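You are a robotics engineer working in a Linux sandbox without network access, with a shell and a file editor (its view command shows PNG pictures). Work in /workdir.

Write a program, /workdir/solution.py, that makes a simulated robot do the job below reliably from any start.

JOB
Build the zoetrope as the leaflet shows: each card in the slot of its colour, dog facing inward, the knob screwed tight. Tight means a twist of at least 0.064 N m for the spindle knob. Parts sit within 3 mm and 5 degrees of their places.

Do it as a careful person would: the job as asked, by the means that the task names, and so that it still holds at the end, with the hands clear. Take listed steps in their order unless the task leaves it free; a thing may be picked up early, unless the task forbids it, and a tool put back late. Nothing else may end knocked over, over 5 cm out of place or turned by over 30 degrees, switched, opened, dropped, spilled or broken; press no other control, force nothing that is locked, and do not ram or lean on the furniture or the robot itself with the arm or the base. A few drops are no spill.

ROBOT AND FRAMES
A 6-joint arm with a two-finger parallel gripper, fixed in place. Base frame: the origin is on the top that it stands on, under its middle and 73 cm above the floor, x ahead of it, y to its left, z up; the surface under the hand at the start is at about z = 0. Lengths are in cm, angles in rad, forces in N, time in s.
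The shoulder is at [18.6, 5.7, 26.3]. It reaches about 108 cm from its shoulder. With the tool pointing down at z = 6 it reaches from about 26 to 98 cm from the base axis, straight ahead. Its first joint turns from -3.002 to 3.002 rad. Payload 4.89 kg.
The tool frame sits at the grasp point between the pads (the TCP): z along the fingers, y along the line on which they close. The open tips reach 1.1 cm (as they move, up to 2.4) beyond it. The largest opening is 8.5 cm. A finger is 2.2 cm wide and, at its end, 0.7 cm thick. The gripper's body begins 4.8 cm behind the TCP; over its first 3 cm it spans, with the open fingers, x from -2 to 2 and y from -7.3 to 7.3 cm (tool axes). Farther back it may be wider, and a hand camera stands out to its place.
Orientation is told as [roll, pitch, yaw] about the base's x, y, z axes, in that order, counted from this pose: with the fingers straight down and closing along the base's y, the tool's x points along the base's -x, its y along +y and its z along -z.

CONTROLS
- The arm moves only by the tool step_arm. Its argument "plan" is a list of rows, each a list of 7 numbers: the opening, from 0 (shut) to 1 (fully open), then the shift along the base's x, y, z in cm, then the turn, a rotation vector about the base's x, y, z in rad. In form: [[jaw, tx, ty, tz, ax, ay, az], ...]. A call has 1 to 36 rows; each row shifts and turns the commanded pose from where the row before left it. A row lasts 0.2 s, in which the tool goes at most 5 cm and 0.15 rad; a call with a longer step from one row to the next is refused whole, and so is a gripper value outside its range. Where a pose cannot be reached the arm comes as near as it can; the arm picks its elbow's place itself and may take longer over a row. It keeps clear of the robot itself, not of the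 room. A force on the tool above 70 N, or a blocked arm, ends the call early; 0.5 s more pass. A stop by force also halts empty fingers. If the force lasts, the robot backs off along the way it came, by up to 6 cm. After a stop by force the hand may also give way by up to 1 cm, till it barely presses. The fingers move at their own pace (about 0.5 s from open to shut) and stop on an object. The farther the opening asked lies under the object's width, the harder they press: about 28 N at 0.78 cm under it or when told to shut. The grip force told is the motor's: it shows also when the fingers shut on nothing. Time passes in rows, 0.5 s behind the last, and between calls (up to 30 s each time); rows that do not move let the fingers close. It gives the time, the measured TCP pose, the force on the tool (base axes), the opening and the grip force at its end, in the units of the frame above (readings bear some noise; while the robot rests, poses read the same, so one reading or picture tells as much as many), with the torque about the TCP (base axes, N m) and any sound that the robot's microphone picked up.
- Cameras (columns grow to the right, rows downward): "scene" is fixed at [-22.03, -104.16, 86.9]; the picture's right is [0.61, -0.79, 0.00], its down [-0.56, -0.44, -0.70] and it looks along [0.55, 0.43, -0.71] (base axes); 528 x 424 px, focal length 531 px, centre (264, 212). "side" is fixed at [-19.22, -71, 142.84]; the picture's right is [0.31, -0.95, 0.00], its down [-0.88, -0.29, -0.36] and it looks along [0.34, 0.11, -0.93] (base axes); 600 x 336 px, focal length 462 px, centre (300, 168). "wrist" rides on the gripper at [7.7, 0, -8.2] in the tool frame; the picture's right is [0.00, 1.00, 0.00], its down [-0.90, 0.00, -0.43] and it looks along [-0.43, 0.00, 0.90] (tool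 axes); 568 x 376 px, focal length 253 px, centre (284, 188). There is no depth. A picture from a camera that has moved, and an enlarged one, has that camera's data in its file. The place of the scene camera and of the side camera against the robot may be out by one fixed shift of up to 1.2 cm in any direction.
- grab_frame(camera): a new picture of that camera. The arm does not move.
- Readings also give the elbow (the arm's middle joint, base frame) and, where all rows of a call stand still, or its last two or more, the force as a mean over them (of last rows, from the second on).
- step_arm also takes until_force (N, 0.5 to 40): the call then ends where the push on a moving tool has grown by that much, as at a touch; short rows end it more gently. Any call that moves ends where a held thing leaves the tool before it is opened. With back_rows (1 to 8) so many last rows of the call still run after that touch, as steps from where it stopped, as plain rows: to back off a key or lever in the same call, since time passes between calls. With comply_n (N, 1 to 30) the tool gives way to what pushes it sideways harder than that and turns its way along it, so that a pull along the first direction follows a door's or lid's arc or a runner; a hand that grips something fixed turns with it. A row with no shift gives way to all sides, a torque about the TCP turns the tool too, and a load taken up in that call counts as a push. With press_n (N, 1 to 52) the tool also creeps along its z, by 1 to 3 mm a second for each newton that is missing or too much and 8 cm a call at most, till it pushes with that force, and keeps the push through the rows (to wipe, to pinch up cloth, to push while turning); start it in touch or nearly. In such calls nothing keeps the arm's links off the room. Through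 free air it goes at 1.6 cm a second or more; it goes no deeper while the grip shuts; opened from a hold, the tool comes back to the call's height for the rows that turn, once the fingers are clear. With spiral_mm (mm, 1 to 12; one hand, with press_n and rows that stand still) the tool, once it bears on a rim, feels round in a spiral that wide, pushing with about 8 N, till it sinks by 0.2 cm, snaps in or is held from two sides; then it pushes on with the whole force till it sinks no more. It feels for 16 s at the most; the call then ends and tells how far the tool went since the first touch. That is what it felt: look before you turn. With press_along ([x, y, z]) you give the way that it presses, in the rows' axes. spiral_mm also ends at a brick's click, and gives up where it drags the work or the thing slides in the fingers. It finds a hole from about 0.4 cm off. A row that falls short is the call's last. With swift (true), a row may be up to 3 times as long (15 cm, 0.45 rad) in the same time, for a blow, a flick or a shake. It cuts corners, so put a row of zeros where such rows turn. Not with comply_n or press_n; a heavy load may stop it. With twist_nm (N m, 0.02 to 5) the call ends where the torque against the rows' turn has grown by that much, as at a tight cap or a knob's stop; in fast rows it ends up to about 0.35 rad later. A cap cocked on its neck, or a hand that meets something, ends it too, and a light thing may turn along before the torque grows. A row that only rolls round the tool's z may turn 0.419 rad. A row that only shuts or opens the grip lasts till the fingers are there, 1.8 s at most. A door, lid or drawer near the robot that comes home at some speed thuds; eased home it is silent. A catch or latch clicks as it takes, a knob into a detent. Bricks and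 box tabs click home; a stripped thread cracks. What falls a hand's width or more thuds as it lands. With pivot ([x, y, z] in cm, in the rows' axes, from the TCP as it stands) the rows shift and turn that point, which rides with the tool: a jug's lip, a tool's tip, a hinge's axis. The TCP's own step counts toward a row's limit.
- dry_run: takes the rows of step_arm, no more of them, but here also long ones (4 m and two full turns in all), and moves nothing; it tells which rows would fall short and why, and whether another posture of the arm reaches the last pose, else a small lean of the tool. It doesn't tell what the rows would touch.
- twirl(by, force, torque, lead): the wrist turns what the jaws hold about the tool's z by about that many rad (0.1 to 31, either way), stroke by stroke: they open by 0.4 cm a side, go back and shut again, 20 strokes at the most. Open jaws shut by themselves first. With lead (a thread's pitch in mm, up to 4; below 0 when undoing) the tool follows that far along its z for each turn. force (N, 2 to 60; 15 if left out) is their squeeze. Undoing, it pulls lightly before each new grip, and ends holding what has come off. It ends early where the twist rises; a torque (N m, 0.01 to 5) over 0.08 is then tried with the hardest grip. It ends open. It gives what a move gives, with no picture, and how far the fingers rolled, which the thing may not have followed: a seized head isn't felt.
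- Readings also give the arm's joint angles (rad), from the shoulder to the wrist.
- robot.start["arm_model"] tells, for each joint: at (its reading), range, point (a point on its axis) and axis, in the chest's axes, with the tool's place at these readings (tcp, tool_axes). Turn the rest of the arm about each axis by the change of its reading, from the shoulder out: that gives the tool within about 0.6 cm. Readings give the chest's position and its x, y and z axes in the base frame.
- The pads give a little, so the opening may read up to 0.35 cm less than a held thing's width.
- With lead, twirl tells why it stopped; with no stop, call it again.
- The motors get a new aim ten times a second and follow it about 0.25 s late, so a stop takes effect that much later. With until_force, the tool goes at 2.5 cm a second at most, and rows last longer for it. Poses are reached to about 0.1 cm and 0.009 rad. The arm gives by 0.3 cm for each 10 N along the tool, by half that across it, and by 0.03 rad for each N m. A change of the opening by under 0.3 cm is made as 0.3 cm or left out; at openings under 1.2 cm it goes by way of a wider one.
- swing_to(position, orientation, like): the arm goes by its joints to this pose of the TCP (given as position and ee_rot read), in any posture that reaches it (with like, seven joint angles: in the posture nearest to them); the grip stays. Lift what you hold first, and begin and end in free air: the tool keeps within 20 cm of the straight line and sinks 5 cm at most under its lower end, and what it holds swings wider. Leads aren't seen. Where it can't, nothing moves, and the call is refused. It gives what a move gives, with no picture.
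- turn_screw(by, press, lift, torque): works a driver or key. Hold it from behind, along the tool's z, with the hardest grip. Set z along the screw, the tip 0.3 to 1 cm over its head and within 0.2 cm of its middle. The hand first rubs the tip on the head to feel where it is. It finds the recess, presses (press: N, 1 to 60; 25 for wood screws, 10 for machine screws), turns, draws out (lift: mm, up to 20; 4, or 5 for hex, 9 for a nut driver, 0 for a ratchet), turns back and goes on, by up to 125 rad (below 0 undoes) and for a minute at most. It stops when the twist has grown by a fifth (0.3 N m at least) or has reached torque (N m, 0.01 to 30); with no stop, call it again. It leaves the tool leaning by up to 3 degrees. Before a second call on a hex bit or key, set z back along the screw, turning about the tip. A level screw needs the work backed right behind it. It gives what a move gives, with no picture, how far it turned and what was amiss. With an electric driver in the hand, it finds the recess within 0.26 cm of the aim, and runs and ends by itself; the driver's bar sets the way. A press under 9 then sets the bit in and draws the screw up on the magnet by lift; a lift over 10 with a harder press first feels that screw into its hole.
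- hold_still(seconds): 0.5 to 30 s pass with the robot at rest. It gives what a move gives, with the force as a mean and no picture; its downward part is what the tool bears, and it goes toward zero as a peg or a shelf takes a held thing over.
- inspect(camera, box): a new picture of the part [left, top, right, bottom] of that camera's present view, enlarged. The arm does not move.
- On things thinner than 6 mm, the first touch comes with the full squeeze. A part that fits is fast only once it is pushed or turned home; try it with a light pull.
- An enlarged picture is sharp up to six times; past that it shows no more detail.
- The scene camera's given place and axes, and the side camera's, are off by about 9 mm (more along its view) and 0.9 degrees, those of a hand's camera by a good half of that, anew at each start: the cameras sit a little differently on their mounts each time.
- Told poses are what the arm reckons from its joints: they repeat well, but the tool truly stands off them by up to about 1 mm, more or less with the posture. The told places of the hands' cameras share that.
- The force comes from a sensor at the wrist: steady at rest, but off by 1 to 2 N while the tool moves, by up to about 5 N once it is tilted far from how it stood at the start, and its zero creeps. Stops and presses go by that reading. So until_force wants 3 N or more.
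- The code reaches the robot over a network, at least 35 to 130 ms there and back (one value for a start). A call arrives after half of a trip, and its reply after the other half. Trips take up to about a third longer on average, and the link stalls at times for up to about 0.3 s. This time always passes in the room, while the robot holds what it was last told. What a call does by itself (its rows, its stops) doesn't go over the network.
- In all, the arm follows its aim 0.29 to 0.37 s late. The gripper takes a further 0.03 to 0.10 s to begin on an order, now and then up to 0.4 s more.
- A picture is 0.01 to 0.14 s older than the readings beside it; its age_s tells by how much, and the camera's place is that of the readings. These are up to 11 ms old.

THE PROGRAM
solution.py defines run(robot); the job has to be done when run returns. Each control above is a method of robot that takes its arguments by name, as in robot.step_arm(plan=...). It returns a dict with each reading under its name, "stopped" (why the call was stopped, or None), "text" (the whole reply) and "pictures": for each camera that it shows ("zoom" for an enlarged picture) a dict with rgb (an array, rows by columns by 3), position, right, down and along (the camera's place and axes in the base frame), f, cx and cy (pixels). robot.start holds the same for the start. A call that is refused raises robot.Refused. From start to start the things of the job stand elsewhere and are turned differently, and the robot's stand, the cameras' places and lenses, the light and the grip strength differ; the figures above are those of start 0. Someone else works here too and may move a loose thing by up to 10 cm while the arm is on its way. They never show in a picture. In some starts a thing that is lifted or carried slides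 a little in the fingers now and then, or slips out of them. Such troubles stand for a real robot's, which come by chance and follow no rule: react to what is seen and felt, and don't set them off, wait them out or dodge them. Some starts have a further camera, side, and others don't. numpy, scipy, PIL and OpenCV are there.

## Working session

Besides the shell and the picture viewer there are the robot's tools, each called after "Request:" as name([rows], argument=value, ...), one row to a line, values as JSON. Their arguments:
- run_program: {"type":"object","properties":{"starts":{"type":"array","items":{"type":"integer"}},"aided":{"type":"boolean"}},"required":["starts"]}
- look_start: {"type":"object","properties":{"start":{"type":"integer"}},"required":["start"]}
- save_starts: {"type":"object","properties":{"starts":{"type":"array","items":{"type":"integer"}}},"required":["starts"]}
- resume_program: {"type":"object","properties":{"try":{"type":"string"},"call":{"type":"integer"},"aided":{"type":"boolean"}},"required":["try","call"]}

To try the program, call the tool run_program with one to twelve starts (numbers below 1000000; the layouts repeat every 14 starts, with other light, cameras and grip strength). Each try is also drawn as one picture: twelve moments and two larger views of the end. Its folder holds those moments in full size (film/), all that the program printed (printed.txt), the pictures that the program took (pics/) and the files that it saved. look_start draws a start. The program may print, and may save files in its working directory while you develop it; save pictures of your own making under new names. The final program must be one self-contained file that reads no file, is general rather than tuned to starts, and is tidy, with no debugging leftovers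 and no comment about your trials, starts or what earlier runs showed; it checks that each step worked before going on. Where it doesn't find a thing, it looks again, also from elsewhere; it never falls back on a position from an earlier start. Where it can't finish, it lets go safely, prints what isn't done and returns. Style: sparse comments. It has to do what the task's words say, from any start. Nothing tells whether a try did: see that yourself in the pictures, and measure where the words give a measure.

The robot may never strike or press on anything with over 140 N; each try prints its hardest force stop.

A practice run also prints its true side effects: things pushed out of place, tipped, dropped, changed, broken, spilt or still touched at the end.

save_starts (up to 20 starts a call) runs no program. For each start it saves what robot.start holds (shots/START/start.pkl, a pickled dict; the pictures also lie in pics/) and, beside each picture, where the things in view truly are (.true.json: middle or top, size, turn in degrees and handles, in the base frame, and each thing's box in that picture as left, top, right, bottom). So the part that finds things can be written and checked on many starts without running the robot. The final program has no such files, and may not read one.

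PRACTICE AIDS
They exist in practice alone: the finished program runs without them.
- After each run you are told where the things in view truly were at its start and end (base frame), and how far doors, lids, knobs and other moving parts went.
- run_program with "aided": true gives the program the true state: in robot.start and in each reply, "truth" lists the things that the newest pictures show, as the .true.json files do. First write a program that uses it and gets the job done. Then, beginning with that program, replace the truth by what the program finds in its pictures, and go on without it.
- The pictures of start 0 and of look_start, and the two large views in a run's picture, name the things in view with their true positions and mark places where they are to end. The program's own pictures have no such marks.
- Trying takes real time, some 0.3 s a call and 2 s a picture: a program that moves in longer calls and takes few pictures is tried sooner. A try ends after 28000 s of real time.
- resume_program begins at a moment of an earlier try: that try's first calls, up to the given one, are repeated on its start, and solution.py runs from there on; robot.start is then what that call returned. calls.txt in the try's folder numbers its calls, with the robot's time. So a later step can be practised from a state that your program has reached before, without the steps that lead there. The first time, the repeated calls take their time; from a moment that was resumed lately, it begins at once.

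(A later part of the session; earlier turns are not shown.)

```bash
cd /workdir; cat src/a_base.py src/b_arm.py
```

```text
"""Builds the running dog zoetrope. Lengths are in cm, angles in rad, in the robot's base frame."""
import itertools
import math

import cv2
import numpy as np
from scipy.spatial.transform import Rotation

PI = math.pi
UP = np.array([0.0, 0.0, 1.0])
DOWN_POSE = np.diag([-1.0, 1.0, -1.0])
FULL_OPENING = 8.52


class Trouble(Exception):
    """A step did not work and may be tried again."""


FAULTS = (Trouble, ValueError, ArithmeticError, cv2.error)


def vec(xy, z):
    return np.array([xy[0], xy[1], z], float)


def heading(a):
    return np.array([math.cos(a), math.sin(a)])


def bearing(v):
    return math.atan2(v[1], v[0])


def norm(v):
    return float(np.linalg.norm(v))


def wrap(a, period=2 * PI):
    return (a + period / 2) % period - period / 2


def grid(*spans):
    """All combinations of values within each (extent, step) about zero."""
    return np.stack(np.meshgrid(*[np.arange(-round(e / s), round(e / s) + 1) * s for e, s in spans], indexing="ij"), -1).reshape(-1, len(spans))


def turn(rotvec):
    return cv2.Rodrigues(np.asarray(rotvec, float))[0]


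def rotvec(matrix):
    return Rotation.from_matrix(matrix).as_rotvec()


def attitude(yaw, lean=(0.0, 0.0)):
    """Tool axes for a yaw, with the fingertips then swung toward `lean` by its length."""
    return turn([lean[1], -lean[0], 0.0]) @ turn([0.0, 0.0, yaw]) @ DOWN_POSE


def yaw_and_lean(axes):
    z = axes[:, 2]
    lean = z[:2] / max(norm(z[:2]), 1e-9) * math.atan2(norm(z[:2]), -z[2])
    return bearing(-(turn([-lean[1], lean[0], 0.0]) @ axes)[:, 0]), lean


def tip_reach(opening):
    """How far the fingertips stand beyond the TCP at an opening."""
    return float(np.interp(opening, [0, 1.5, 3, 4.5, 6, 7.5, 8.5], [2.42, 2.41, 2.33, 2.16, 1.88, 1.47, 1.1]))


class Pose:
    def __init__(self, at, axes=None):
        self.at = np.array(at, float)
        self.axes = np.eye(3) if axes is None else axes

    def world(self, points):
        return np.asarray(points, float) @ self.axes.T + self.at

    def local(self, points):
        return (np.asarray(points, float) - self.at) @ self.axes

    def __mul__(self, other):
        return Pose(self.world(other.at), self.axes @ other.axes)

    def inverse(self):
        return Pose(-self.at @ self.axes, self.axes.T)

    def nudged(self, d):
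        """Shifted and turned along its own axes."""
        return self * Pose(d[:3], turn(d[3:6]))

    @property
    def yaw(self):
        return bearing(self.axes[:, 0])


def standing(xy, z=0.0, yaw=0.0):
    return Pose(vec(xy, z), turn(UP * yaw))


def raised(pose, by):
    return Pose(pose.at + UP * by, pose.axes)


def swung(pose, xy, angle):
    """A pose turned about an upright axis."""
    return standing(xy, 0.0, angle) * Pose(pose.at - vec(xy, 0.0), pose.axes)


class View:
    """A picture with its camera."""

    def __init__(self, picture):
        self.rgb = picture["rgb"]
        self.f = float(picture["f"])
        self.centre = np.array([picture["cx"], picture["cy"]], float) - 0.5
        axes = Rotation.from_matrix(np.array([picture[k] for k in ("right", "down", "along")]).T).as_matrix()
        self.eye = Pose(picture["position"], axes)
        self.tool = None
        self.size = np.array(self.rgb.shape[1::-1])
        self.smooth = cv2.GaussianBlur(self.rgb.astype(np.float32), (0, 0), 0.8)
        self.cover = np.zeros(self.rgb.shape[:2], np.uint8)

    def project(self, points):
        q = self.eye.local(points)
        return self.centre + self.f * q[..., :2] / np.maximum(q[..., 2:], 1e-3)

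    def on_level(self, pixels, z):
        q = (np.asarray(pixels, float) - self.centre) / self.f
        ray = np.concatenate([q, np.ones_like(q[..., :1])], -1) @ self.eye.axes.T
        return self.eye.at + ray * (z - self.eye.at[2]) / np.minimum(ray[..., 2:], -1e-3)

    def scale(self, point):
        """Pixels per cm at a point."""
        return self.f / max(self.eye.local(point)[2], 1e-3)

    def block(self, corners):
        """Marks a convex body as standing in the way."""
        hull = cv2.convexHull(np.clip(self.project(corners), -2e4, 2e4).round().astype(np.int32))
        cv2.fillConvexPoly(self.cover, hull, 1)

    def shows(self, pixels, margin=1):
        p = np.clip(pixels.round(), 0, self.size - 1).astype(int)
        inside = np.all((pixels >= margin) & (pixels <= self.size - 1 - margin), -1)
        return inside & (self.cover[p[..., 1], p[..., 0]] == 0)

    def sample(self, pixels):
        grid = np.asarray(pixels, np.float32).reshape(len(pixels), -1, 2)
        colours = cv2.remap(self.smooth, grid, None, cv2.INTER_LINEAR, borderMode=cv2.BORDER_REPLICATE)
        return colours.reshape(*np.shape(pixels)[:-1], 3)


def box(x, y, z):
    return np.array([[a, b, c] for a in x for b in y for c in z], float)


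def drum(radius, z0, z1):
    return np.array([vec(radius * heading(a), z) for a in np.arange(16) * PI / 8 for z in (z0, z1)])


def finger_bodies(opening):
    """Convex pieces, in tool axes, that enclose the two fingers."""
    tip, gap = tip_reach(opening), opening / 2
    pad = box((-1.2, 1.2), (gap - 0.05, gap + 0.85), (tip + 0.08, tip - 3.9))
    joint = np.vstack([box((-0.9, 0.9), (gap + 0.5, gap + 1.5), (tip - 0.8,)),
                       box((-1.5, 1.5), (gap + 0.2, gap + 2.6), (tip - 4.0,))])
    link = np.vstack([box((-2.0, 2.0), (gap - 0.1, gap + 3.2), (tip - 4.0,)), box((-2.1, 2.1), (0.0, 7.4), (-6.0,))])
    return [body * [1, side, 1] for body in (pad, joint, link) for side in (1, -1)]


class Arm:
    """Motion and pictures."""

    def __init__(self, robot):
        self.robot = robot
        model = robot.start["arm_model"]
        self.axis = np.array(model["point"][0][:2]) + robot.start["chest position"][:2]
        self.offset = abs(float((np.array(model["tcp"]) - model["point"][0]) @ model["axis"][1]))
        self.roll_limit = min(np.abs(model["range"][-1])) - 0.1
        self.opening = FULL_OPENING
        self.aim = Pose([0.0, 0.0, -100.0])
        self.note(robot.start)
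        self.lens = View(robot.start["pictures"]["wrist"])
        self.mount = self.tool.inverse() * self.lens.eye

    def note(self, reply):
        self.reply = reply
        self.tool = Pose(reply["position"], Rotation.from_euler("xyz", reply["ee_rot"]).as_matrix() @ DOWN_POSE)
        self.width = reply["width"]
        self.force = np.array(reply["wrist_force"], float)
        astray = norm(self.tool.at - self.aim.at) > 0.13 or norm(rotvec(self.tool.axes @ self.aim.axes.T)) > 0.008
        if astray or reply["stopped"]:
            self.aim = self.tool
        return reply

    def mid_yaw(self, xy):
        """The yaw at which the wrist joint is in the middle of its range."""
        d = np.asarray(xy[:2]) - self.axis
        return bearing(d) - math.asin(min(1.0, self.offset / norm(d)))

    def roll(self, xy, yaw):
        return wrap(yaw - self.mid_yaw(xy))

    def pose(self, xy, z, roll=0.0, lean=(0.0, 0.0)):
        """The tool pointing down, with the wrist turned from the middle of its range."""
        return Pose(vec(xy, z), attitude(self.mid_yaw(xy) + float(np.clip(roll, 0.1 - self.roll_limit, self.roll_limit - 0.1)), lean))

    def radius(self, xy):
        return norm(np.asarray(xy[:2]) - self.axis)

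    def outward(self, xy):
        return (np.asarray(xy[:2]) - self.axis) / self.radius(xy)

    def follow(self, poses, **options):
        """Runs through tool poses; tells whether the last one was reached unhindered."""
        for i in range(0, len(poses), 36):
            plan = self.rows(poses[i:i + 36])
            self.aim = pose = poses[i + len(plan) - 1]
            try:
                self.note(self.robot.step_arm(plan=plan, **options))
            except self.robot.Refused as refusal:
                self.aim = self.tool
                raise Trouble(f"a move was refused ({refusal})")
            if "left the tool" in (self.reply["stopped"] or ""):
                raise Trouble("it slipped out of the fingers")
            if self.reply["stopped"] or norm(self.tool.at - pose.at) > 0.8:
                return False
        return norm(rotvec(self.tool.axes @ pose.axes.T)) < 0.05

    def path(self, goal, step, start=None):
        """Poses to a goal, within the wrist's range and round the robot's column."""
        start = start or self.aim
        (yaw0, lean0), (yaw, lean) = yaw_and_lean(start.axes), yaw_and_lean(goal.axes)
        roll0, limit = self.roll(start.at, yaw0), self.roll_limit + 0.07
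        roll = float(np.clip(self.roll(goal.at, yaw), -limit, limit))
        nearest = min(self.radius(start.at), self.radius(goal.at), 34.0)
        rows = max(1, int(abs(roll - roll0) / 0.16), int(norm(goal.at - start.at) / step))
        while True:
            poses = [start]
            for t in np.arange(1, rows + 1) / rows:
                p = start.at + (goal.at - start.at) * t
                p[:2] = self.axis + self.outward(p) * max(self.radius(p), nearest)
                poses.append(Pose(p, attitude(self.mid_yaw(p) + roll0 + (roll - roll0) * t, lean0 + (lean - lean0) * t)))
            if all(norm(b.at - a.at) <= step and np.trace(b.axes @ a.axes.T) > 2.982 for a, b in zip(poses, poses[1:])):
                return poses[1:]
            rows += 1 + rows // 8

    def rows(self, poses):
        return [[self.opening / FULL_OPENING, *map(float, b.at - a.at), *map(float, rotvec(b.axes @ a.axes.T))]
                for a, b in zip([self.aim] + poses, poses)]

    def strain(self, xy):
        """The direction in which a place is hard to reach."""
        out = self.outward(xy)
        if self.radius(xy) > 76 or self.radius(xy) < 33:
            return out * np.sign(self.radius(xy) - 50)
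        return heading(bearing(out) + math.copysign(PI / 2, out[1]))

    def can_reach(self, goals, spare=0.8):
        """Whether the arm gets to these poses in turn, with a little to spare."""
        if any(abs(self.roll(goal.at, yaw_and_lean(goal.axes)[0])) > self.roll_limit for goal in goals):
            return False
        poses = [self.aim]
        for goal in goals:
            poses += self.path(Pose(goal.at + vec(self.strain(goal.at) * spare, 0), goal.axes), 4.0, poses[-1])[::-6][::-1]
        return "would fall short" not in self.robot.dry_run(plan=self.rows(poses[1:][-36:]))

    def move(self, goal, step=4.0, **options):
        poses = self.path(goal, step)
        return self.follow(poses + poses[-1:], **options)

    def go(self, goal, step=4.0):
        if not self.move(goal, step):
            raise Trouble(f"the arm did not get to {np.round(goal.at, 1)} ({self.reply['stopped'] or 'out of reach'})")

    def trim(self, goal):
        """Creeps up on a pose through the play of the joints."""
        self.go(goal, 2.0)
        for _ in range(5):
            error, twist = goal.at - self.tool.at, rotvec(goal.axes @ self.tool.axes.T)
            if norm(error[:2]) < 0.04 and abs(error[2]) < 0.08 and norm(twist) < 0.005:
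                break
            self.follow([Pose(self.aim.at + 0.7 * error, turn(0.7 * twist) @ self.aim.axes)] * 2)

    def shift(self, d, step=2.0, **options):
        n = max(1, math.ceil(norm(d) / step))
        return self.follow([Pose(self.aim.at + np.array(d) * k / n, self.aim.axes) for k in range(1, n + 1)], **options)

    def sink(self, z, step=0.5, force=5.0):
        """Lowers the TCP to a height; tells whether nothing was met."""
        return self.shift(UP * (z - self.tool.at[2]), step, until_force=force)

    def rise(self, z, step=3.0):
        return self.tool.at[2] >= z - 0.1 or self.shift(UP * (z - self.tool.at[2]), step)

    def come_forward(self, z):
        """Rises and swings round to the front; far at the side the robot's body bars a straight way."""
        for _ in range(10):
            side = bearing(self.outward(self.tool.at))
            if abs(side) > 1.4:
                self.follow([swung(self.aim, self.axis, -math.copysign(0.04 * k, side)) for k in range(1, 5)])
            self.rise(z)

    def jaws(self, opening):
        self.opening = float(np.clip(opening, 0, FULL_OPENING))
        self.follow([self.aim] * 3)
        return self.width

    def look(self, points=None):
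        """A wrist picture, enlarged onto the given points, with the fingers masked."""
        lens = self.lens
        lens.eye = self.tool * self.mount
        half = lens.size / 2
        if points is not None:
            pixels = np.clip(lens.project(points), 0, lens.size)
            low, high = pixels.min(0), pixels.max(0)
            half = half * np.clip(((high - low) / lens.size).max(), 1 / 6, 1)
        if half[0] > 0.47 * lens.size[0]:
            view = View(self.robot.grab_frame(camera="wrist")["pictures"]["wrist"])
        else:
            middle = np.clip((low + high) / 2, half, lens.size - half)
            frame = [int(round(v)) for v in (*(middle - half), *(middle + half))]
            view = View(self.robot.inspect(camera="wrist", box=frame)["pictures"]["zoom"])
        view.tool, view.eye = self.tool, lens.eye
        for body in finger_bodies(self.width):
            view.block(self.tool.world(body))
        return view
```

```bash
cd /workdir; cat src/c_fit.py src/d_parts.py
```

```text
def fall(strips, kind):
    """How strongly the colour changes from a part to its outside along strips across its edge."""
    def drop(level):
        return (level[:, :-4] + level[:, 1:-3] - level[:, 3:-1] - level[:, 4:]) / 2

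    r, g, b = np.moveaxis(strips, -1, 0)
    total = r + g + b + 20
    if kind == "red":
        return drop((r - g) / total)
    if kind == "brass":
        return drop((0.65 * r + 0.35 * g - b) / total)
    if kind == "white":
        return drop(0.25 * np.log(b + 12))
    if kind == "any":
        return 0.25 * np.linalg.norm(drop(np.log(strips + 25)), axis=-1)
    half = strips.shape[1] // 2
    inner, outer = np.median(strips[:, :half], (0, 1)), np.median(strips[:, half:], (0, 1))
    return drop(strips @ (inner - outer)) * 2 / (norm(inner - outer) * (inner + outer).sum() + 1e-6)


def circle(radius, z, kind, inward=False, count=72):
    a = np.arange(count) * 2 * PI / count
    out = np.stack([np.cos(a), np.sin(a), 0 * a], 1)
    return out * radius + UP * z, np.cross(UP, out), -out if inward else out, kind


def segment(a, b, outward, kind, count=10):
    points = np.linspace(a, b, count)
    return points, np.tile(np.subtract(b, a) / norm(np.subtract(b, a)), (count, 1)), np.tile(outward, (count, 1)), kind


def silhouette(profile, eye, kind, inward=False, count=72):
    """The rim of a turned part as seen from `eye`; the profile lists (radius, height)."""
    out, along, _, _ = circle(1.0, 0.0, kind, count=count)
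    profile = np.array(profile, float)
    rings = out[:, None] * profile[:, :1] + UP * profile[:, 1:]
    normal = np.cross(along[:, None], rings - eye)
    normal /= np.linalg.norm(normal, axis=-1, keepdims=True)
    normal *= np.sign(np.sum(normal * out[:, None], -1, keepdims=True)) * (-1 if inward else 1)
    overhang = np.einsum("aik,aijk->aij", normal, rings[:, None] - rings[:, :, None]).max(-1)
    pick = np.arange(count), overhang.argmin(1)
    return rings[pick], along, normal[pick], kind


def trace(view, pose, outline, reach):
    """Looks for each edge of an outline within `reach`; gives points, pixels found, normals and the number sought."""
    found, sought = [(np.zeros((0, 3)), np.zeros((0, 2)), np.zeros((0, 2)))], 0
    for points, along, outward, kind in outline:
        world = pose.world(points)
        pixels = view.project(world)
        keep = view.shows(pixels, 3)
        if not keep.any():
            continue
        points, world, pixels = points[keep], world[keep], pixels[keep]
        tangent = view.project(world + 0.01 * along[keep] @ pose.axes.T) - pixels
        tangent /= np.linalg.norm(tangent, axis=1, keepdims=True) + 1e-12
        normal = tangent[:, ::-1] * [1, -1]
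        normal *= np.sign(np.sum(normal * (view.project(world + 0.01 * outward[keep] @ pose.axes.T) - pixels), 1))[:, None]
        span = max(reach * view.scale(world.mean(0)), 2.5)
        steps = np.arange(-math.ceil(span) - 3, math.ceil(span) + 4)
        strip = view.sample(pixels[:, None, None] + steps[:, None, None] * normal[:, None, None]
                            + np.arange(-2, 3)[:, None] * tangent[:, None, None]).mean(2)
        change = fall(strip, kind)
        steps = steps[2:-2]
        best = (change * (1 - 0.4 * (steps / steps[-1]) ** 2))[:, 1:-1].argmax(1) + 1
        before, peak, after = (change[np.arange(len(best)), best + k] for k in (-1, 0, 1))
        offset = steps[best] + np.clip((before - after) / np.minimum(2 * (before + after - 2 * peak), -1e-9), -1, 1)
        good = (peak > 0.03) & (np.abs(offset) < steps[-1] - 0.5)
        found.append((points[good], (pixels + offset[:, None] * normal)[good], normal[good]))
        sought += len(pixels)
    return (*(np.concatenate(part) for part in zip(*found)), sought)


def solve(misfit, start, spread, tolerance):
    """Robust Gauss-Newton; `spread` is each unknown's prior deviation from zero, 0 to hold it."""
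    x, spread = np.array(start, float), np.array(spread, float)
    free = np.flatnonzero(spread)
    for _ in range(6):
        r = misfit(x) / tolerance
        jacobian = np.stack([(misfit(x + 1e-4 * np.eye(len(x))[i]) / tolerance - r) / 1e-4 for i in free], 1)
        weighted = jacobian.T / (1 + r ** 2) ** 1.5
        x[free] -= np.linalg.solve(weighted @ jacobian + np.diag(spread[free] ** -2.0),
                                   weighted @ r + x[free] * spread[free] ** -2.0)
    return x


def edge_misfit(view, pose, marks):
    points, pixels, normals, _ = marks
    return np.sum((view.project(pose.world(points)) - pixels) * normals, 1) / view.scale(pose.at)


def fit(views, shape, guess, spread, reaches):
    """Fits a shape's edges in pictures; gives its pose and the share of the edges that agree."""
    x, pose = np.zeros(6), guess
    for reach in reaches:
        marks = [trace(v, pose, shape(pose.local(v.eye.at)), reach) for v in views]
        if sum(len(m[0]) for m in marks) < 8:
            return guess, 0.0

        def misfit(d):
            moved = guess.nudged(d)
            return np.concatenate([edge_misfit(v, moved, m) for v, m in zip(views, marks)])

        x = solve(misfit, x, spread, max(reach / 3, 0.02))
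        pose = guess.nudged(x)
    limit = max(0.04, 1.2 / views[0].scale(pose.at))
    return pose, float(np.sum(np.abs(misfit(x)) < limit)) / sum(m[3] for m in marks)


def likeliest(view, shape, poses, handicaps=0.0):
    """Of many poses, the one whose outline runs best along edges of the picture."""
    middle = poses[len(poses) // 2]
    outline = shape(middle.local(view.eye.at))
    points, along = (np.concatenate([edge[k] for edge in outline]) for k in (0, 1))
    blur = max(1.0, 0.035 * view.scale(middle.at))
    shades = cv2.GaussianBlur(np.log(view.smooth + 25), (0, 0), blur)
    slopes = [cv2.Sobel(shades, cv2.CV_32F, *d) * blur / 8 for d in ((1, 0), (0, 1))]
    at, axes = np.array([p.at for p in poses]), np.array([p.axes for p in poses])
    pixels, ahead = (view.project(np.einsum("pij,nj->pni", axes, q) + at[:, None]) for q in (points, points + 0.01 * along))
    tangent = (ahead - pixels) / (np.linalg.norm(ahead - pixels, axis=-1, keepdims=True) + 1e-12)
    du, dv = (cv2.remap(s, pixels.astype(np.float32), None, cv2.INTER_LINEAR) for s in slopes)
    across = np.linalg.norm(du * tangent[..., 1:] - dv * tangent[..., :1], axis=-1)
    astray = np.linalg.norm(du * tangent[..., :1] + dv * tangent[..., 1:], axis=-1)
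    strength = np.maximum(across - 2 * astray, 0)
    score = np.where(view.shows(pixels), strength / (strength + 0.06), 0.15).mean(1)
    return poses[int((score - handicaps).argmax())]


SPINDLE_TOP = 8.2
TIGHT = 0.064
SLOT_RADIUS, SLOT_FLOOR, SLOT_TOP = 6.79, 0.6, 2.0
CARD_HALF, CARD_THICK, CARD_TALL, CARD_BAND = 2.5, 0.3, 7.8, 1.65
CARD_TOP = box(np.linspace(-CARD_HALF, CARD_HALF, 6), (0.0,), (CARD_TALL,))


def foot_shape(eye):
    return [silhouette([(6.29, 0.15), (6.36, 1.1)], eye, "red")]


def collar_shape(eye):
    return [silhouette([(1.195, 0.03), (1.195, 1.8)], eye, "brass")]


def knob_shape(eye):
    return [silhouette([(1.11, 0.0), (1.475, 1.15), (1.475, 2.175), (1.09, 2.4)], eye, "brass")]


def near_collar_shape(eye):
    return collar_shape(eye) + [circle(1.195, 1.8, "any", count=36), circle(0.513, 1.8, "any", count=28)]


def near_knob_shape(eye):
    return knob_shape(eye) + [circle(1.09, 2.39, "any", count=40)]


def washer_shape(eye, kind="white"):
    return [silhouette([(1.3, 0.0), (1.3, 0.3)], eye, kind), silhouette([(0.432, 0.06), (0.432, 0.27)], eye, kind, True, 24)]


def shaded_washer_shape(eye):
    return washer_shape(eye, "any")


def ring_shape(eye):
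    return [silhouette([(8.09, 0.0), (8.09, 1.3)], eye, "red"), silhouette([(6.31, 0.72), (6.26, 1.24)], eye, "red", True)]


def sector(k):
    return standing((0, 0), 0.62, -k * PI / 4)


def sector_shape(eye):
    edges, slope = [], math.tan(PI / 8)
    for k in range(8):
        s = sector(k)
        edges.append(segment(s.world([3.6, -1.1, 0]), s.world([3.6, 1.1, 0]), -s.axes[:, 0], "step", 8))
        for side in (1, -1):
            ends = [s.world([x, side * (x * slope - 0.2), 0]) for x in (3.8, 4.9)]
            edges.append(segment(*ends, side * s.axes[:, 1], "step", 5))
    return edges


def slot(k):
    """Where card k stands on the turntable; a card's y axis leaves its picture side."""
    return standing(SLOT_RADIUS * heading(-k * PI / 4), SLOT_FLOOR, PI / 2 - k * PI / 4)


def box_outline(low, high, eye, kind):
    """The edges of a box that bound it as seen from `eye`."""
    edges, bounds = [], np.array([low, high], float)
    for i in range(3):
        j, k = (i + 1) % 3, (i + 2) % 3
        for a in (0, 1):
            for b in (0, 1):
                corner, out = bounds[0].copy(), np.zeros(3)
                corner[j], corner[k], out[j], out[k] = bounds[a, j], bounds[b, k], 2 * a - 1, 2 * b - 1
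                facing = (eye - corner) * out
                if facing[j] * facing[k] < 0:
                    way = np.eye(3)[i] * (bounds[1, i] - bounds[0, i])
                    normal = np.cross(way, corner - eye)
                    normal *= np.sign(normal @ out) / norm(normal)
                    inset = min(0.3, 0.12 / norm(way))
                    count = int(np.clip(norm(way) * 3, 3, 14))
                    edges.append(segment(corner + inset * way, corner + (1 - inset) * way, normal, kind, count))
    return edges


def band_shape(eye):
    return box_outline((-CARD_HALF, -CARD_THICK / 2, CARD_TALL - CARD_BAND), (CARD_HALF, CARD_THICK / 2, CARD_TALL), eye, "step")


def card_shape(eye):
    return band_shape(eye) + box_outline((-CARD_HALF, -CARD_THICK / 2, 0.0), (CARD_HALF, CARD_THICK / 2, CARD_TALL - CARD_BAND), eye, "any")


def held_card_shape(eye):
    """Of a card seen edge on: the near lower corner, the start of the band and the far upper corner."""
    near = math.copysign(CARD_HALF, eye[0])
    return [segment([x, -0.06, z], [x, 0.06, z], UP, "any", 5) for x, z in ((near, 0.0), (near, CARD_TALL - CARD_BAND), (-near, CARD_TALL))]


def carried(shape, pose):
    """A shape in the axes in which `pose` places it."""
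    return lambda eye: [(pose.world(points), along @ pose.axes.T, out @ pose.axes.T, kind)
                        for points, along, out, kind in shape(pose.local(eye))]


class Part:
    """`width` is what the jaws span, `tips` where the fingertips go above the underside."""

    def __init__(self, name, shape, held_shape, radius, tall, width, tips, rest=0.0):
        self.name, self.shape, self.held_shape = name, shape, held_shape
        self.radius, self.tall, self.width, self.tips, self.rest = radius, tall, width, tips, rest

    def hull(self, margin=0.0):
        if self.shape is band_shape:
            return box(*[(-half - margin, half + margin) for half in (CARD_HALF, CARD_THICK / 2)], (-margin, CARD_TALL + margin))
        return drum(self.radius + margin, -margin, self.tall + margin)


COLOUR_NAMES = ("red", "orange", "yellow", "green", "teal", "blue", "purple", "pink")
COLLAR = Part("collar", collar_shape, near_collar_shape, 1.2, 1.8, 2.4, 0.3)
WASHER = Part("washer", washer_shape, shaded_washer_shape, 1.3, 0.3, 2.6, -0.25, 2.1)
TURNTABLE = Part("turntable", sector_shape, sector_shape, 7.95, 2.0, 2.8, 1.0)
KNOB = Part("knob", knob_shape, near_knob_shape, 1.5, 2.4, 2.95, 0.8)
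RING = Part("ring", ring_shape, ring_shape, 8.1, 1.3, 1.85, 0.2)
CARDS = [Part(f"{colour} card", band_shape, held_card_shape, CARD_HALF, CARD_TALL, CARD_THICK, 4.9, 1.6) for colour in COLOUR_NAMES]
FOOT_TOP, COLLAR_TOP, TURNTABLE_SEAT, HUB_TOP, KNOB_SEAT, RING_SEAT = 2.0, 3.8, 4.1, 6.9, 7.25, 11.65
```

```bash
cd /workdir; cat src/e_spot.py
```

```text
# ln(red / green) and ln(blue / green) of the eight card colours, then of the other materials
PALETTE = np.array([(1.1, -0.33), (0.8, -1.3), (0.27, -1.55), (-0.5, -1.05), (-0.85, -0.2), (-0.33, 0.45), (0.6, 0.52),
                    (0.65, 0.1), (-0.15, -0.2), (0.12, -0.2), (0.33, -0.5), (0.5, -0.8), (0.28, -1.0)], np.float32)
RED, YELLOW, TABLE, WHITE, WOOD, SHADED_WOOD, BRASS = 0, 2, 8, 9, 10, 11, 12


def chroma(colours):
    logs = np.log(colours + 4)
    return logs[..., ::2] - logs[..., 1:2]


def material(colours):
    c = chroma(colours)
    return np.argmin([(c[..., 0] - a) ** 2 + 0.5 * (c[..., 1] - b) ** 2 for a, b in PALETTE], 0)


class Plan:
    """A picture laid out on a level, as if seen from straight above."""

    def __init__(self, view, middle, half, z, cell):
        steps = np.arange(-half, half + cell / 2, cell)
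        self.corner, self.cell = np.asarray(middle[:2]) - half, cell
        x, y = np.meshgrid(middle[0] + steps, middle[1] + steps)
        self.points = np.stack([x, y, np.full_like(x, z)], -1)
        pixels = view.project(self.points)
        self.seen = view.shows(pixels)
        self.colour = view.sample(pixels)
        self.material, self.warmth = material(self.colour), chroma(self.colour)[..., 0]

    def share(self, mask, inner, outer):
        """For each place, how much of a ring round it the mask fills; unseen cells count half."""
        n = math.ceil(outer / self.cell)
        distance = np.hypot(*np.mgrid[-n:n + 1, -n:n + 1]) * self.cell
        ring = ((distance >= inner) & (distance <= outer)).astype(np.float32)
        level = np.where(self.seen, mask - 0.5, 0).astype(np.float32)
        return cv2.filter2D(level, -1, ring / ring.sum(), borderType=cv2.BORDER_CONSTANT) + 0.5

    def peaks(self, score, least, apart):
        found = []
        while score.max() > least and len(found) < 6:
            cell = cv2.minMaxLoc(score)[3]
            found.append((float(score.max()), standing(self.corner + np.array(cell) * self.cell)))
            cv2.circle(score, cell, int(apart / self.cell), -1, -1)
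        return found


def blobs(view, mask, z):
    """Whole patches of a mask, laid on a level: pose, length, width and area."""
    for contour in cv2.findContours(mask.astype(np.uint8), cv2.RETR_EXTERNAL, cv2.CHAIN_APPROX_NONE)[0]:
        pixels = contour[:, 0].astype(float)
        if len(pixels) >= 12 and view.shows(pixels).all():
            outline = view.on_level(pixels, z)[:, :2].astype(np.float32)
            middle, sides, angle = cv2.minAreaRect(outline)
            pixel = 1 / view.scale(vec(middle, z))
            area = cv2.contourArea(outline) + pixel * sum(sides)
            yaw = math.radians(angle) + (PI / 2 if sides[1] > sides[0] else 0)
            yield standing(middle, 0.0, yaw), max(sides) + pixel, min(sides) + pixel, area


def spot_foot(view, middle, half):
    plan = Plan(view, middle, half, 1.0, 0.4)
    return plan.peaks(plan.share(plan.warmth > 0.5, 0, 5.6) * (0.3 + 0.7 * plan.share(plan.warmth < 0.05, 7.5, 9.5)), 0.6, 10)


def spot_ring(view, middle, half):
    plan = Plan(view, middle, half, 1.0, 0.4)
    red = (plan.warmth > 0.45) & ~np.isin(plan.material, (WOOD, SHADED_WOOD))
    return plan.peaks(plan.share(red, 6.7, 7.8) * plan.share(plan.warmth < 0.05, 2, 5.4) * plan.share(~red, 9, 10), 0.4, 10)


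def dial(view, pose):
    """Turns and shifts a turntable until its sectors' colours match the picture; gives the match and the pose."""
    angles = np.arange(120) * PI / 60
    spots = np.array([[vec(r * heading(a), 0.62) for a in angles] for r in (4.0, 5.0)])
    wheel = PALETTE[-((np.arange(120) + 7) // 15) % 8] - PALETTE[:8].mean(0)
    wheels = np.array([np.roll(wheel, k, 0) for k in range(120)])
    best = 0.0, pose
    for shift in box(*[np.arange(-2, 3) * 0.4] * 2, (0.0,)):
        pixels = view.project(spots + pose.at + shift)
        shown = view.shows(pixels)[..., None]
        if shown.mean() > 0.5:
            seen = chroma(view.sample(pixels))
            seen = (seen - (seen * shown).sum((0, 1)) / shown.sum()) * shown
            match = np.einsum("rac,kac->k", seen, wheels) / np.sqrt(np.sum(seen ** 2) * ((wheels ** 2).sum(2) @ shown.sum((0, 2))) + 1e-9)
            if match.max() > best[0]:
                best = float(match.max()), Pose(pose.at + shift, turn(UP * angles[match.argmax()]))
    return best


def spot_turntable(view, middle, half, z=0.0):
    plan = Plan(view, middle, half, z + 1.3, 0.4)
    pale = np.isin(plan.material, (WHITE, WOOD, SHADED_WOOD))
    score = plan.share(pale, 6.3, 7.6) * plan.share(plan.material != WHITE, 0, 5.2) * plan.share(pale, 0, 3)
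    score *= 0.3 + 0.7 * plan.share(~pale, 8.6, 10)
    found = [dial(view, standing(pose.at, z)) for _, pose in plan.peaks(score, 0.2, 5)]
    return sorted((sighting for sighting in found if sighting[0] > 0.74), key=lambda sighting: -sighting[0])


def spot_small(view):
    """Sightings of the washers, the brass parts and the cards."""
    kinds, light = material(view.smooth), np.log(view.smooth[..., 1] + 4)
    found, square = {part: [] for part in (WASHER, COLLAR, KNOB, *CARDS)}, np.ones((3, 3))
    white = (kinds == WHITE) & (light > cv2.blur(light, (41, 41)))
    for pose, length, width, area in blobs(view, cv2.morphologyEx(white.astype(np.uint8), cv2.MORPH_OPEN, square), 2.4):
        if 2.0 < width and length < 3.3 and 0.7 < area / (length * width) < 0.9:
            found[WASHER].append((width / length, standing(pose.at, WASHER.rest)))
    brass = np.isin(kinds, (YELLOW, BRASS)) | (view.smooth[..., 1] > 215) & (kinds != TABLE)
    for pose, length, width, area in blobs(view, cv2.morphologyEx(brass.astype(np.uint8), cv2.MORPH_CLOSE, square), 1.1):
        if 1.7 < width < 3.7 and length < min(5.0, 1.9 * width) and area > 0.55 * length * width:
            for part in (COLLAR, KNOB):
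                found[part].append((area / length ** 2 * (1.0 if (width > 2.8) == (part is KNOB) else 0.3), standing(pose.at)))
    for k, card in enumerate(CARDS):
        for pose, length, width, area in blobs(view, kinds == k, card.rest + CARD_TALL - 0.5):
            if 4.2 < length < 6.8 and width < 2.6 and area > 0.45 * length * width:
                found[card].append((1.0, standing(pose.at, card.rest, pose.yaw)))
    return found


def band_colour(views, pose):
    """Which card's colour the band at `pose` has, by its top edge or by its faces, whichever tells more clearly."""
    readings = []
    for out, heights in ((0.0, (CARD_TALL,)), (CARD_THICK / 2, (CARD_TALL - 0.5, CARD_TALL - 1.0))):
        spots = [box(np.linspace(-2, 2, 9), (out * np.sign(pose.local(view.eye.at)[1]),), heights) for view in views]
        colours = np.concatenate([view.sample(view.project(pose.world(points))) for view, points in zip(views, spots)])
        apart = np.linalg.norm(PALETTE[:8] - np.median(chroma(colours), 0), axis=1)
        readings.append((np.diff(np.sort(apart))[0], int(apart.argmin())))
    return max(readings)[1]


def fit_card(card, views, rough):
    """The pose of a card near `rough` that may stand askew, or None."""
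    k, band = CARDS.index(card), Pose(UP * (CARD_TALL - 1))
    corners = box((-CARD_HALF, CARD_HALF), (-CARD_THICK / 2, CARD_THICK / 2), (1 - CARD_BAND, 1))
    ways, patches, rough = np.array([heading(a * PI / 12) for a in range(24)]).T, [], rough * band
    for view in views:
        mask = cv2.morphologyEx((material(view.smooth) == k).astype(np.uint8), cv2.MORPH_OPEN, np.ones((3, 3)))
        outlines = cv2.findContours(mask, cv2.RETR_EXTERNAL, cv2.CHAIN_APPROX_NONE)[0]
        near = [c for c in outlines if cv2.pointPolygonTest(c, tuple(view.project(rough.at)), True) > -2 * view.scale(rough.at)]
        patches += [(view, (max(near, key=cv2.contourArea)[:, 0] @ ways).max(0))] if near else []

    def misfit(d):
        return np.concatenate([((view.project(rough.nudged(d).world(corners)) @ ways).max(0) - extent) / view.scale(rough.at)
                               for view, extent in patches])

    x = np.zeros(6)
    for tolerance in (1.5, 0.4, 0.15) if patches else ():
        x = solve(misfit, x, (1, 1, 0.5, 0.03, 0.1, 0.2), tolerance)
    near = rough.nudged(x)
    shape, fits = carried(band_shape, band.inverse()), []
    for upright in (standing(near.at, rough.at[2], near.yaw), rough):
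        slides = [upright.nudged([x, y, 0, 0, 0, a]) for x, y, a in grid((0.6, 0.15), (0.5, 0.06), (0.12, 0.02))]
        fits += [fit(views, shape, guess, (0.3, 0.3, 0.05, 0.003, 0.003, 0.05), (0.12, 0.08, 0.06))
                 for guess in [upright] + [likeliest(view, shape, slides) for view in views]]
    pose, quality = max(fits, key=lambda result: result[1])
    askew, askew_quality = fit(views, shape, near, (0.3, 0.3, 0.3, 0.03, 0.05, 0.05), (0.2, 0.1, 0.06))
    if askew_quality > quality + 0.1:
        pose, quality = askew, askew_quality
    pose = pose * band.inverse()
    return pose if quality > 0.55 and band_colour(views, pose) == k else None


def card_signs(view, card):
    """Maps of where a picture has the band's colour, has not, is plain, and is plain and dark."""
    k, kind, light = CARDS.index(card), material(view.smooth), view.smooth[..., 1]
    hue = np.exp(-np.sum((chroma(view.smooth) - PALETTE[k]) ** 2, -1) / 0.25) * np.where(kind == k, 1.0, 0.7)
    plain = np.isin(kind, (WHITE, WOOD))
    signs = np.dstack([hue, 1 - hue, plain, plain & (light < 0.6 * np.median(light))]).astype(np.float32)
    signs[view.cover > 0] = 0.3, 0.7, 0.5, 0.4
    return cv2.GaussianBlur(signs, (0, 0), 1.0).reshape(-1, 4)


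def fit_fallen_card(card, views, xy):
    """The pose of a card that lies near `xy` in any attitude, but for which face is which; or None."""
    def agreement(points, sign):
        pixels = [np.clip(view.project(points).round(), 0, view.size - 1).astype(int) @ [1, view.size[0]] for view in views]
        return np.mean([layers[where, sign].mean(-1) for layers, where in zip(signs, pixels)], 0)

    signs, band = [card_signs(view, card) for view in views], Pose(UP * (CARD_BAND / 2 - CARD_TALL))
    round_band = np.vstack([box((-2.9, 2.9), (0,), (6.5, 7.5)), box((-2, 2), (0,), (5.7, 8.2))])
    marks = (box((-2.1, -1.2, 1.2, 2.1), (0,), (6.5, 7.45)), round_band,
             box((-2, -1, 1, 2), (0,), (2.0, 5.5)), box((-2.1, -0.7, 0.7, 2.1), (0,), (0.35, 1.0)))
    cells = grid((16, 0.5), (16, 0.5), (6, 0.5)) + vec(xy, 6)
    cells = cells[np.argsort(-agreement(cells[:, None] + box(*[(-0.15, 0.15)] * 3), 0))[:150]].repeat(100, 0)
    best, rng = (1.2, None), np.random.default_rng(0)
    for tilts in ((0.0, 0.05), (0.1, 0.45), (0.5, 1.2), (1.2, 1.6), (1.5, 2.1)):
        at, angles = cells, rng.uniform((0, tilts[0], 0), (2 * PI, tilts[1], PI), cells.shape)
        for size in 0.75 ** np.arange(9):
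            axes = Rotation.from_euler("ZXZ", angles).as_matrix()
            points = [band.world(spots) @ axes.transpose(0, 2, 1) + at[:, None] for spots in marks]
            match = sum(weight * agreement(points[sign], sign) for sign, weight in enumerate((0.4, 0.2, 0.15, 0.25)))
            match -= 0.3 * np.maximum(-np.hstack(points[::3])[..., 2].min(1), 0)
            order = np.argsort(-match)[:100].repeat(20)
            guess = Pose(at[order[0]], axes[order[0]])
            at = rng.normal(at[order], 0.5 * size)
            angles = np.clip(rng.normal(angles[order], 0.15 * size), (-np.inf, tilts[0], -np.inf), (np.inf, tilts[1], np.inf))
        pose, quality = fit(views, carried(card_shape, band), guess, [0.3] * 3 + [0.1] * 3, (0.5, 0.35, 0.25, 0.15))
        up = pose.axes[2] * (np.abs(pose.axes[2]) > 0.06)
        pose = pose.nudged([0, 0, 0, *np.cross(up, pose.axes[2])]) * band
        if quality + match.max() > best[0] and band_colour(views, pose) == CARDS.index(card):
            best = quality + match.max(), pose
    return best[1]


def fit_held_card(view, card, held, knocked):
    """How a card, last known as `held`, sits in the fingers, or None. It may have slid down or, if `knocked`, been tipped."""
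    pads = view.tool * Pose([0.0, 0.0, 1.6])
    inside = pads.inverse() * view.tool * held
    shape, down = carried(held_card_shape, inside), -pads.axes[2]
    steps = np.array([0.05, 0.12, 0.25, 0.45, -0.05, -0.12, -0.25, -0.45])[:, None]
    across = [2 * steps * down, -steps * down, steps * [1, 0, 0]]
    points = np.array([edge[0][2] + way for edge, way in zip(shape(pads.local(view.eye.at)), across)])
    view.cover[:], best = 0, (0.5, None)
    for spans, handicap in ((((0, 1), (1.7, 0.04), (0, 1)), 0.0), (((1.2, 0.06), (1.7, 0.06), (0.24, 0.02)), 0.2)):
        x, z, pitch = (grid(*spans) + [0, 1.1, 0]).T[..., None, None]
        moved = np.stack([points[..., 0] * np.cos(pitch) + points[..., 2] * np.sin(pitch) + x + z * down[0], points[..., 1] + 0 * x,
                          points[..., 2] * np.cos(pitch) - points[..., 0] * np.sin(pitch) + z * down[2]], -1)
        colours = np.concatenate([view.sample(part) for part in np.array_split(view.project(pads.world(moved)), 4)])
        level = np.exp(-np.sum((chroma(colours) - PALETTE[CARDS.index(card)]) ** 2, -1) / 0.4)
        level[:, 0] = np.tanh(np.log(colours[:, 0].sum(-1) / (colours[:, 0, 4:].sum(-1).mean(-1, keepdims=True) + 1) + 0.1))
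        change = level[..., :4].mean(-1) - level[..., 4:].mean(-1)
        i = np.argmax(change @ [1.0, 2.0, 1.0] - (0.3 * np.abs(x) + 0.05 * np.abs(z) + np.abs(pitch)).ravel())
        guess = pads.nudged([x.flat[i] + z.flat[i] * down[0], 0, z.flat[i] * down[2], 0, pitch.flat[i], 0])
        pose, quality = fit([view], shape, guess, (0.04, 0, 0.2, 0, 0.008, 0), (0.12, 0.08, 0.05))
        if change[i, 1] > 0.15 and quality - handicap > best[0]:
            best = quality - handicap, view.tool.inverse() * pose * inside
        if best[0] > (0.8 if knocked else 0.5):
            break
    return best[1]


def fit_hold(view, part, held):
    """How a round part, last known as `held`, sits in the fingers, or None."""
    pads, pose = view.tool * Pose([0.0, 0.0, 1.6]), view.tool * held
    if part is TURNTABLE:
        pose = likeliest(view, part.shape, [pose.nudged([0, 0, z, 0, 0, a]) for z, a in grid((1.2, 0.15), (0.34, 0.02))])
    inside = pads.inverse() * pose
    shape, reaches = carried(part.held_shape, inside), (0.12, 0.08, 0.05)
    if part is WASHER:
        slides, spread = grid((0.8, 0.05), (0, 1), (0, 1)), (0.2, 0.1, 0.003, 0, 0.001, 0)
    elif part.radius < 5:
        slides, spread = grid((0.6, 0.06), (1.3, 0.06), (0.18, 0.06)), (0.2, 0.1, 0.2, 0, 0.1, 0)
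    else:
        slides, spread = grid((0.6, 0.06), (1.0, 0.1), (0.18, 0.03)), (0.3, 0.3, 0.3, 0.1, 0.1, 0.1 if part is TURNTABLE else 0)
        reaches = (0.3, 0.15, 0.08)
    guess = likeliest(view, shape, [pads.nudged([x, 0, z, 0, pitch, 0]) for x, z, pitch in slides], np.abs(slides) @ [0.1, 0.04, 0.3])
    pose, quality = fit([view], shape, guess, spread, reaches)
    return view.tool.inverse() * pose * inside if quality > (0.6 if part is WASHER else 0.4) else None


def hand_points(opening):
    """Points, in tool axes, on the lowest faces of the fingers, the gripper and its camera."""
    def patch(x, y, z):
        return box(*[np.linspace(*side, 2 + int(abs(side[1] - side[0]) / 1.5)) for side in (x, y)], (z,))

    tip, gap = tip_reach(opening), opening / 2
    half = np.vstack([patch((-1.1, 1.1), (gap, gap + 0.8), tip), patch((-1.5, 1.5), (gap + 0.8, gap + 2.4), tip - 3.0),
                      patch((-2.0, 2.0), (0.0, 7.3), -4.8), patch((4.0, 10.3), (0.0, 2.4), -6.3)])
    return np.vstack([half, half * [1, -1, 1], drum(4.2, -9, -13), drum(4.8, -17, -21)])


class Bench:
    """What has been seen on the table."""

    HALF, CELL = 66.0, 0.6

    def __init__(self, middle):
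        self.middle = np.array(middle[:2])
        self.sightings, self.false = [], []
        self.bare = self.cells = self.walls = self.outline = None

    def note(self, view):
        found = spot_small(view) if view.tool else {}
        found[RING] = spot_ring(view, self.middle, self.HALF)
        found[TURNTABLE] = spot_turntable(view, self.middle, self.HALF)
        fresh = [(part, score, pose, view.scale(pose.at)) for part, seen in found.items() for score, pose in seen
                 if not any(part is other and norm(pose.at[:2] - xy) < reach for other, xy, reach in self.false)]
        self.sightings += fresh
        if view.tool:
            plan = Plan(view, self.middle, self.HALF, 0.0, self.CELL)
            bare = cv2.medianBlur((plan.material == TABLE).astype(np.uint8), 3) > 0
            steep = np.linalg.norm(plan.points[..., :2] - view.eye.at[:2], axis=-1) < 0.6 * view.eye.at[2]
            before = np.zeros_like(bare) if self.bare is None else self.bare
            self.bare, self.cells = np.where(plan.seen, bare | before & ~steep, before), plan.points[..., :2]
            table = cv2.medianBlur(self.bare.astype(np.uint8), 9)
            _, labels, sizes, _ = cv2.connectedComponentsWithStats(table)
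            wide = self.cells[(table > 0) & (sizes[labels, cv2.CC_STAT_AREA] > 300)]
            self.outline = cv2.convexHull(np.vstack([wide, self.middle + drum(20, 0, 0)[:, :2]]).astype(np.float32))
            depth = self.inland(table == 0)
            self.walls = cv2.dilate(np.where(self.inland(depth < 12) < 17, np.minimum(2.5 * depth, 27), 0), np.ones((3, 3)))
        return fresh

    def inland(self, mask):
        return self.CELL * cv2.distanceTransform(mask.astype(np.uint8), cv2.DIST_L2, 3)

    def inward(self, xy):
        """A point, drawn toward the foot until the hand over it is clear of walls at the table's edge."""
        if self.outline is None:
            return xy
        way = np.linspace(xy, self.middle, 2 + int(norm(xy - self.middle)))
        return next(p for p in way if cv2.pointPolygonTest(self.outline, tuple(p), True) > 14)

    def headroom(self, points):
        """How far points have to rise to pass over the leaflet and other large things."""
        cells = np.clip((points[:, :2] - self.cells[0, 0]) / self.CELL, 0, len(self.cells) - 1).round().astype(int)
        return max(0.0, float((self.walls[cells[:, 1], cells[:, 0]] + 1 - points[:, 2]).max()))

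    def best(self, part):
        """Where a part most likely is; things near the foot are preferred to those of other kits."""
        seen = [sighting[1:] for sighting in self.sightings if sighting[0] is part and norm(sighting[2].at[:2] - self.middle) < self.HALF]
        groups = [[other for other in seen if norm(other[1].at - pose.at) < 3] for _, pose, _ in seen]
        if not groups:
            return None
        group = max(groups, key=lambda g: min(sum(s[0] for s in g), 3) * math.exp(-norm(g[0][1].at[:2] - self.middle) / 25))
        return max(reversed(group), key=lambda s: min(s[2], 8))[1]

    def forget(self, part, pose, reach=3.5):
        self.sightings = [s for s in self.sightings if s[0] is not part or norm(s[2].at[:2] - pose.at[:2]) > reach]

    def move(self, part, pose, new_pose):
        self.forget(part, pose)
        self.sightings.append((part, 1.0, new_pose, 8.0))

    def rule_out(self, part, pose, reach=2.0):
        self.forget(part, pose, reach)
        self.false.append((part, pose.at[:2], reach))

    def openness(self, xy, radius):
        """The share of bare table round a point."""
        near = np.linalg.norm(self.cells - xy[:2], axis=-1) < radius
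        return float(self.bare[near].mean()) if near.any() else 0.0

    def clearings(self):
        """Places on the bare table, the roomiest and nearest to the foot first."""
        room = np.minimum(self.inland(self.bare), 11.0)
        merit = np.where(room > 5.5, room - 0.12 * np.linalg.norm(self.cells - self.middle, axis=-1), 0.0)
        while merit.max() > 0:
            xy = self.cells.reshape(-1, 2)[merit.argmax()]
            merit[np.linalg.norm(self.cells - xy, axis=-1) < 7] = 0.0
            yield xy

    def obstacles(self, xy, spare):
        """Top points of what stands round a place, save within `spare` of it. Wide things are taken to be tall."""
        distance = np.linalg.norm(self.cells - xy[:2], axis=-1)
        taken = ~self.bare & (distance > spare)
        height = np.clip(1.4 * self.inland(taken), 2.8, 27)
        keep = taken & (distance < spare + 20)
        cards = [pose.world(CARD_TOP) for pose in filter(None, map(self.best, CARDS))]
        return np.vstack([np.column_stack([self.cells[keep], height[keep]]), *cards])


def gaps(tool, hand, obstacles):
    """How far each nearby obstacle is from the hand."""
    points = tool.world(hand)
    obstacles = obstacles[np.linalg.norm(obstacles[:, :2] - tool.at[:2], axis=1) < 20]
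    apart = np.hypot(points[:, None, 0] - obstacles[:, 0], points[:, None, 1] - obstacles[:, 1])
    return np.maximum(apart, points[:, None, 2] - obstacles[:, 2]).min(0)


def clearance(tool, hand, obstacles):
    """The least gap between the hand and the obstacles, up to 2 cm."""
    return float(gaps(tool, hand, obstacles).min(initial=2.0))


def crowding(tool, hand, obstacles):
    """How much of the obstacles lies in the hand's way."""
    return float(np.maximum(1.6 - gaps(tool, hand, obstacles), 0).sum())
```

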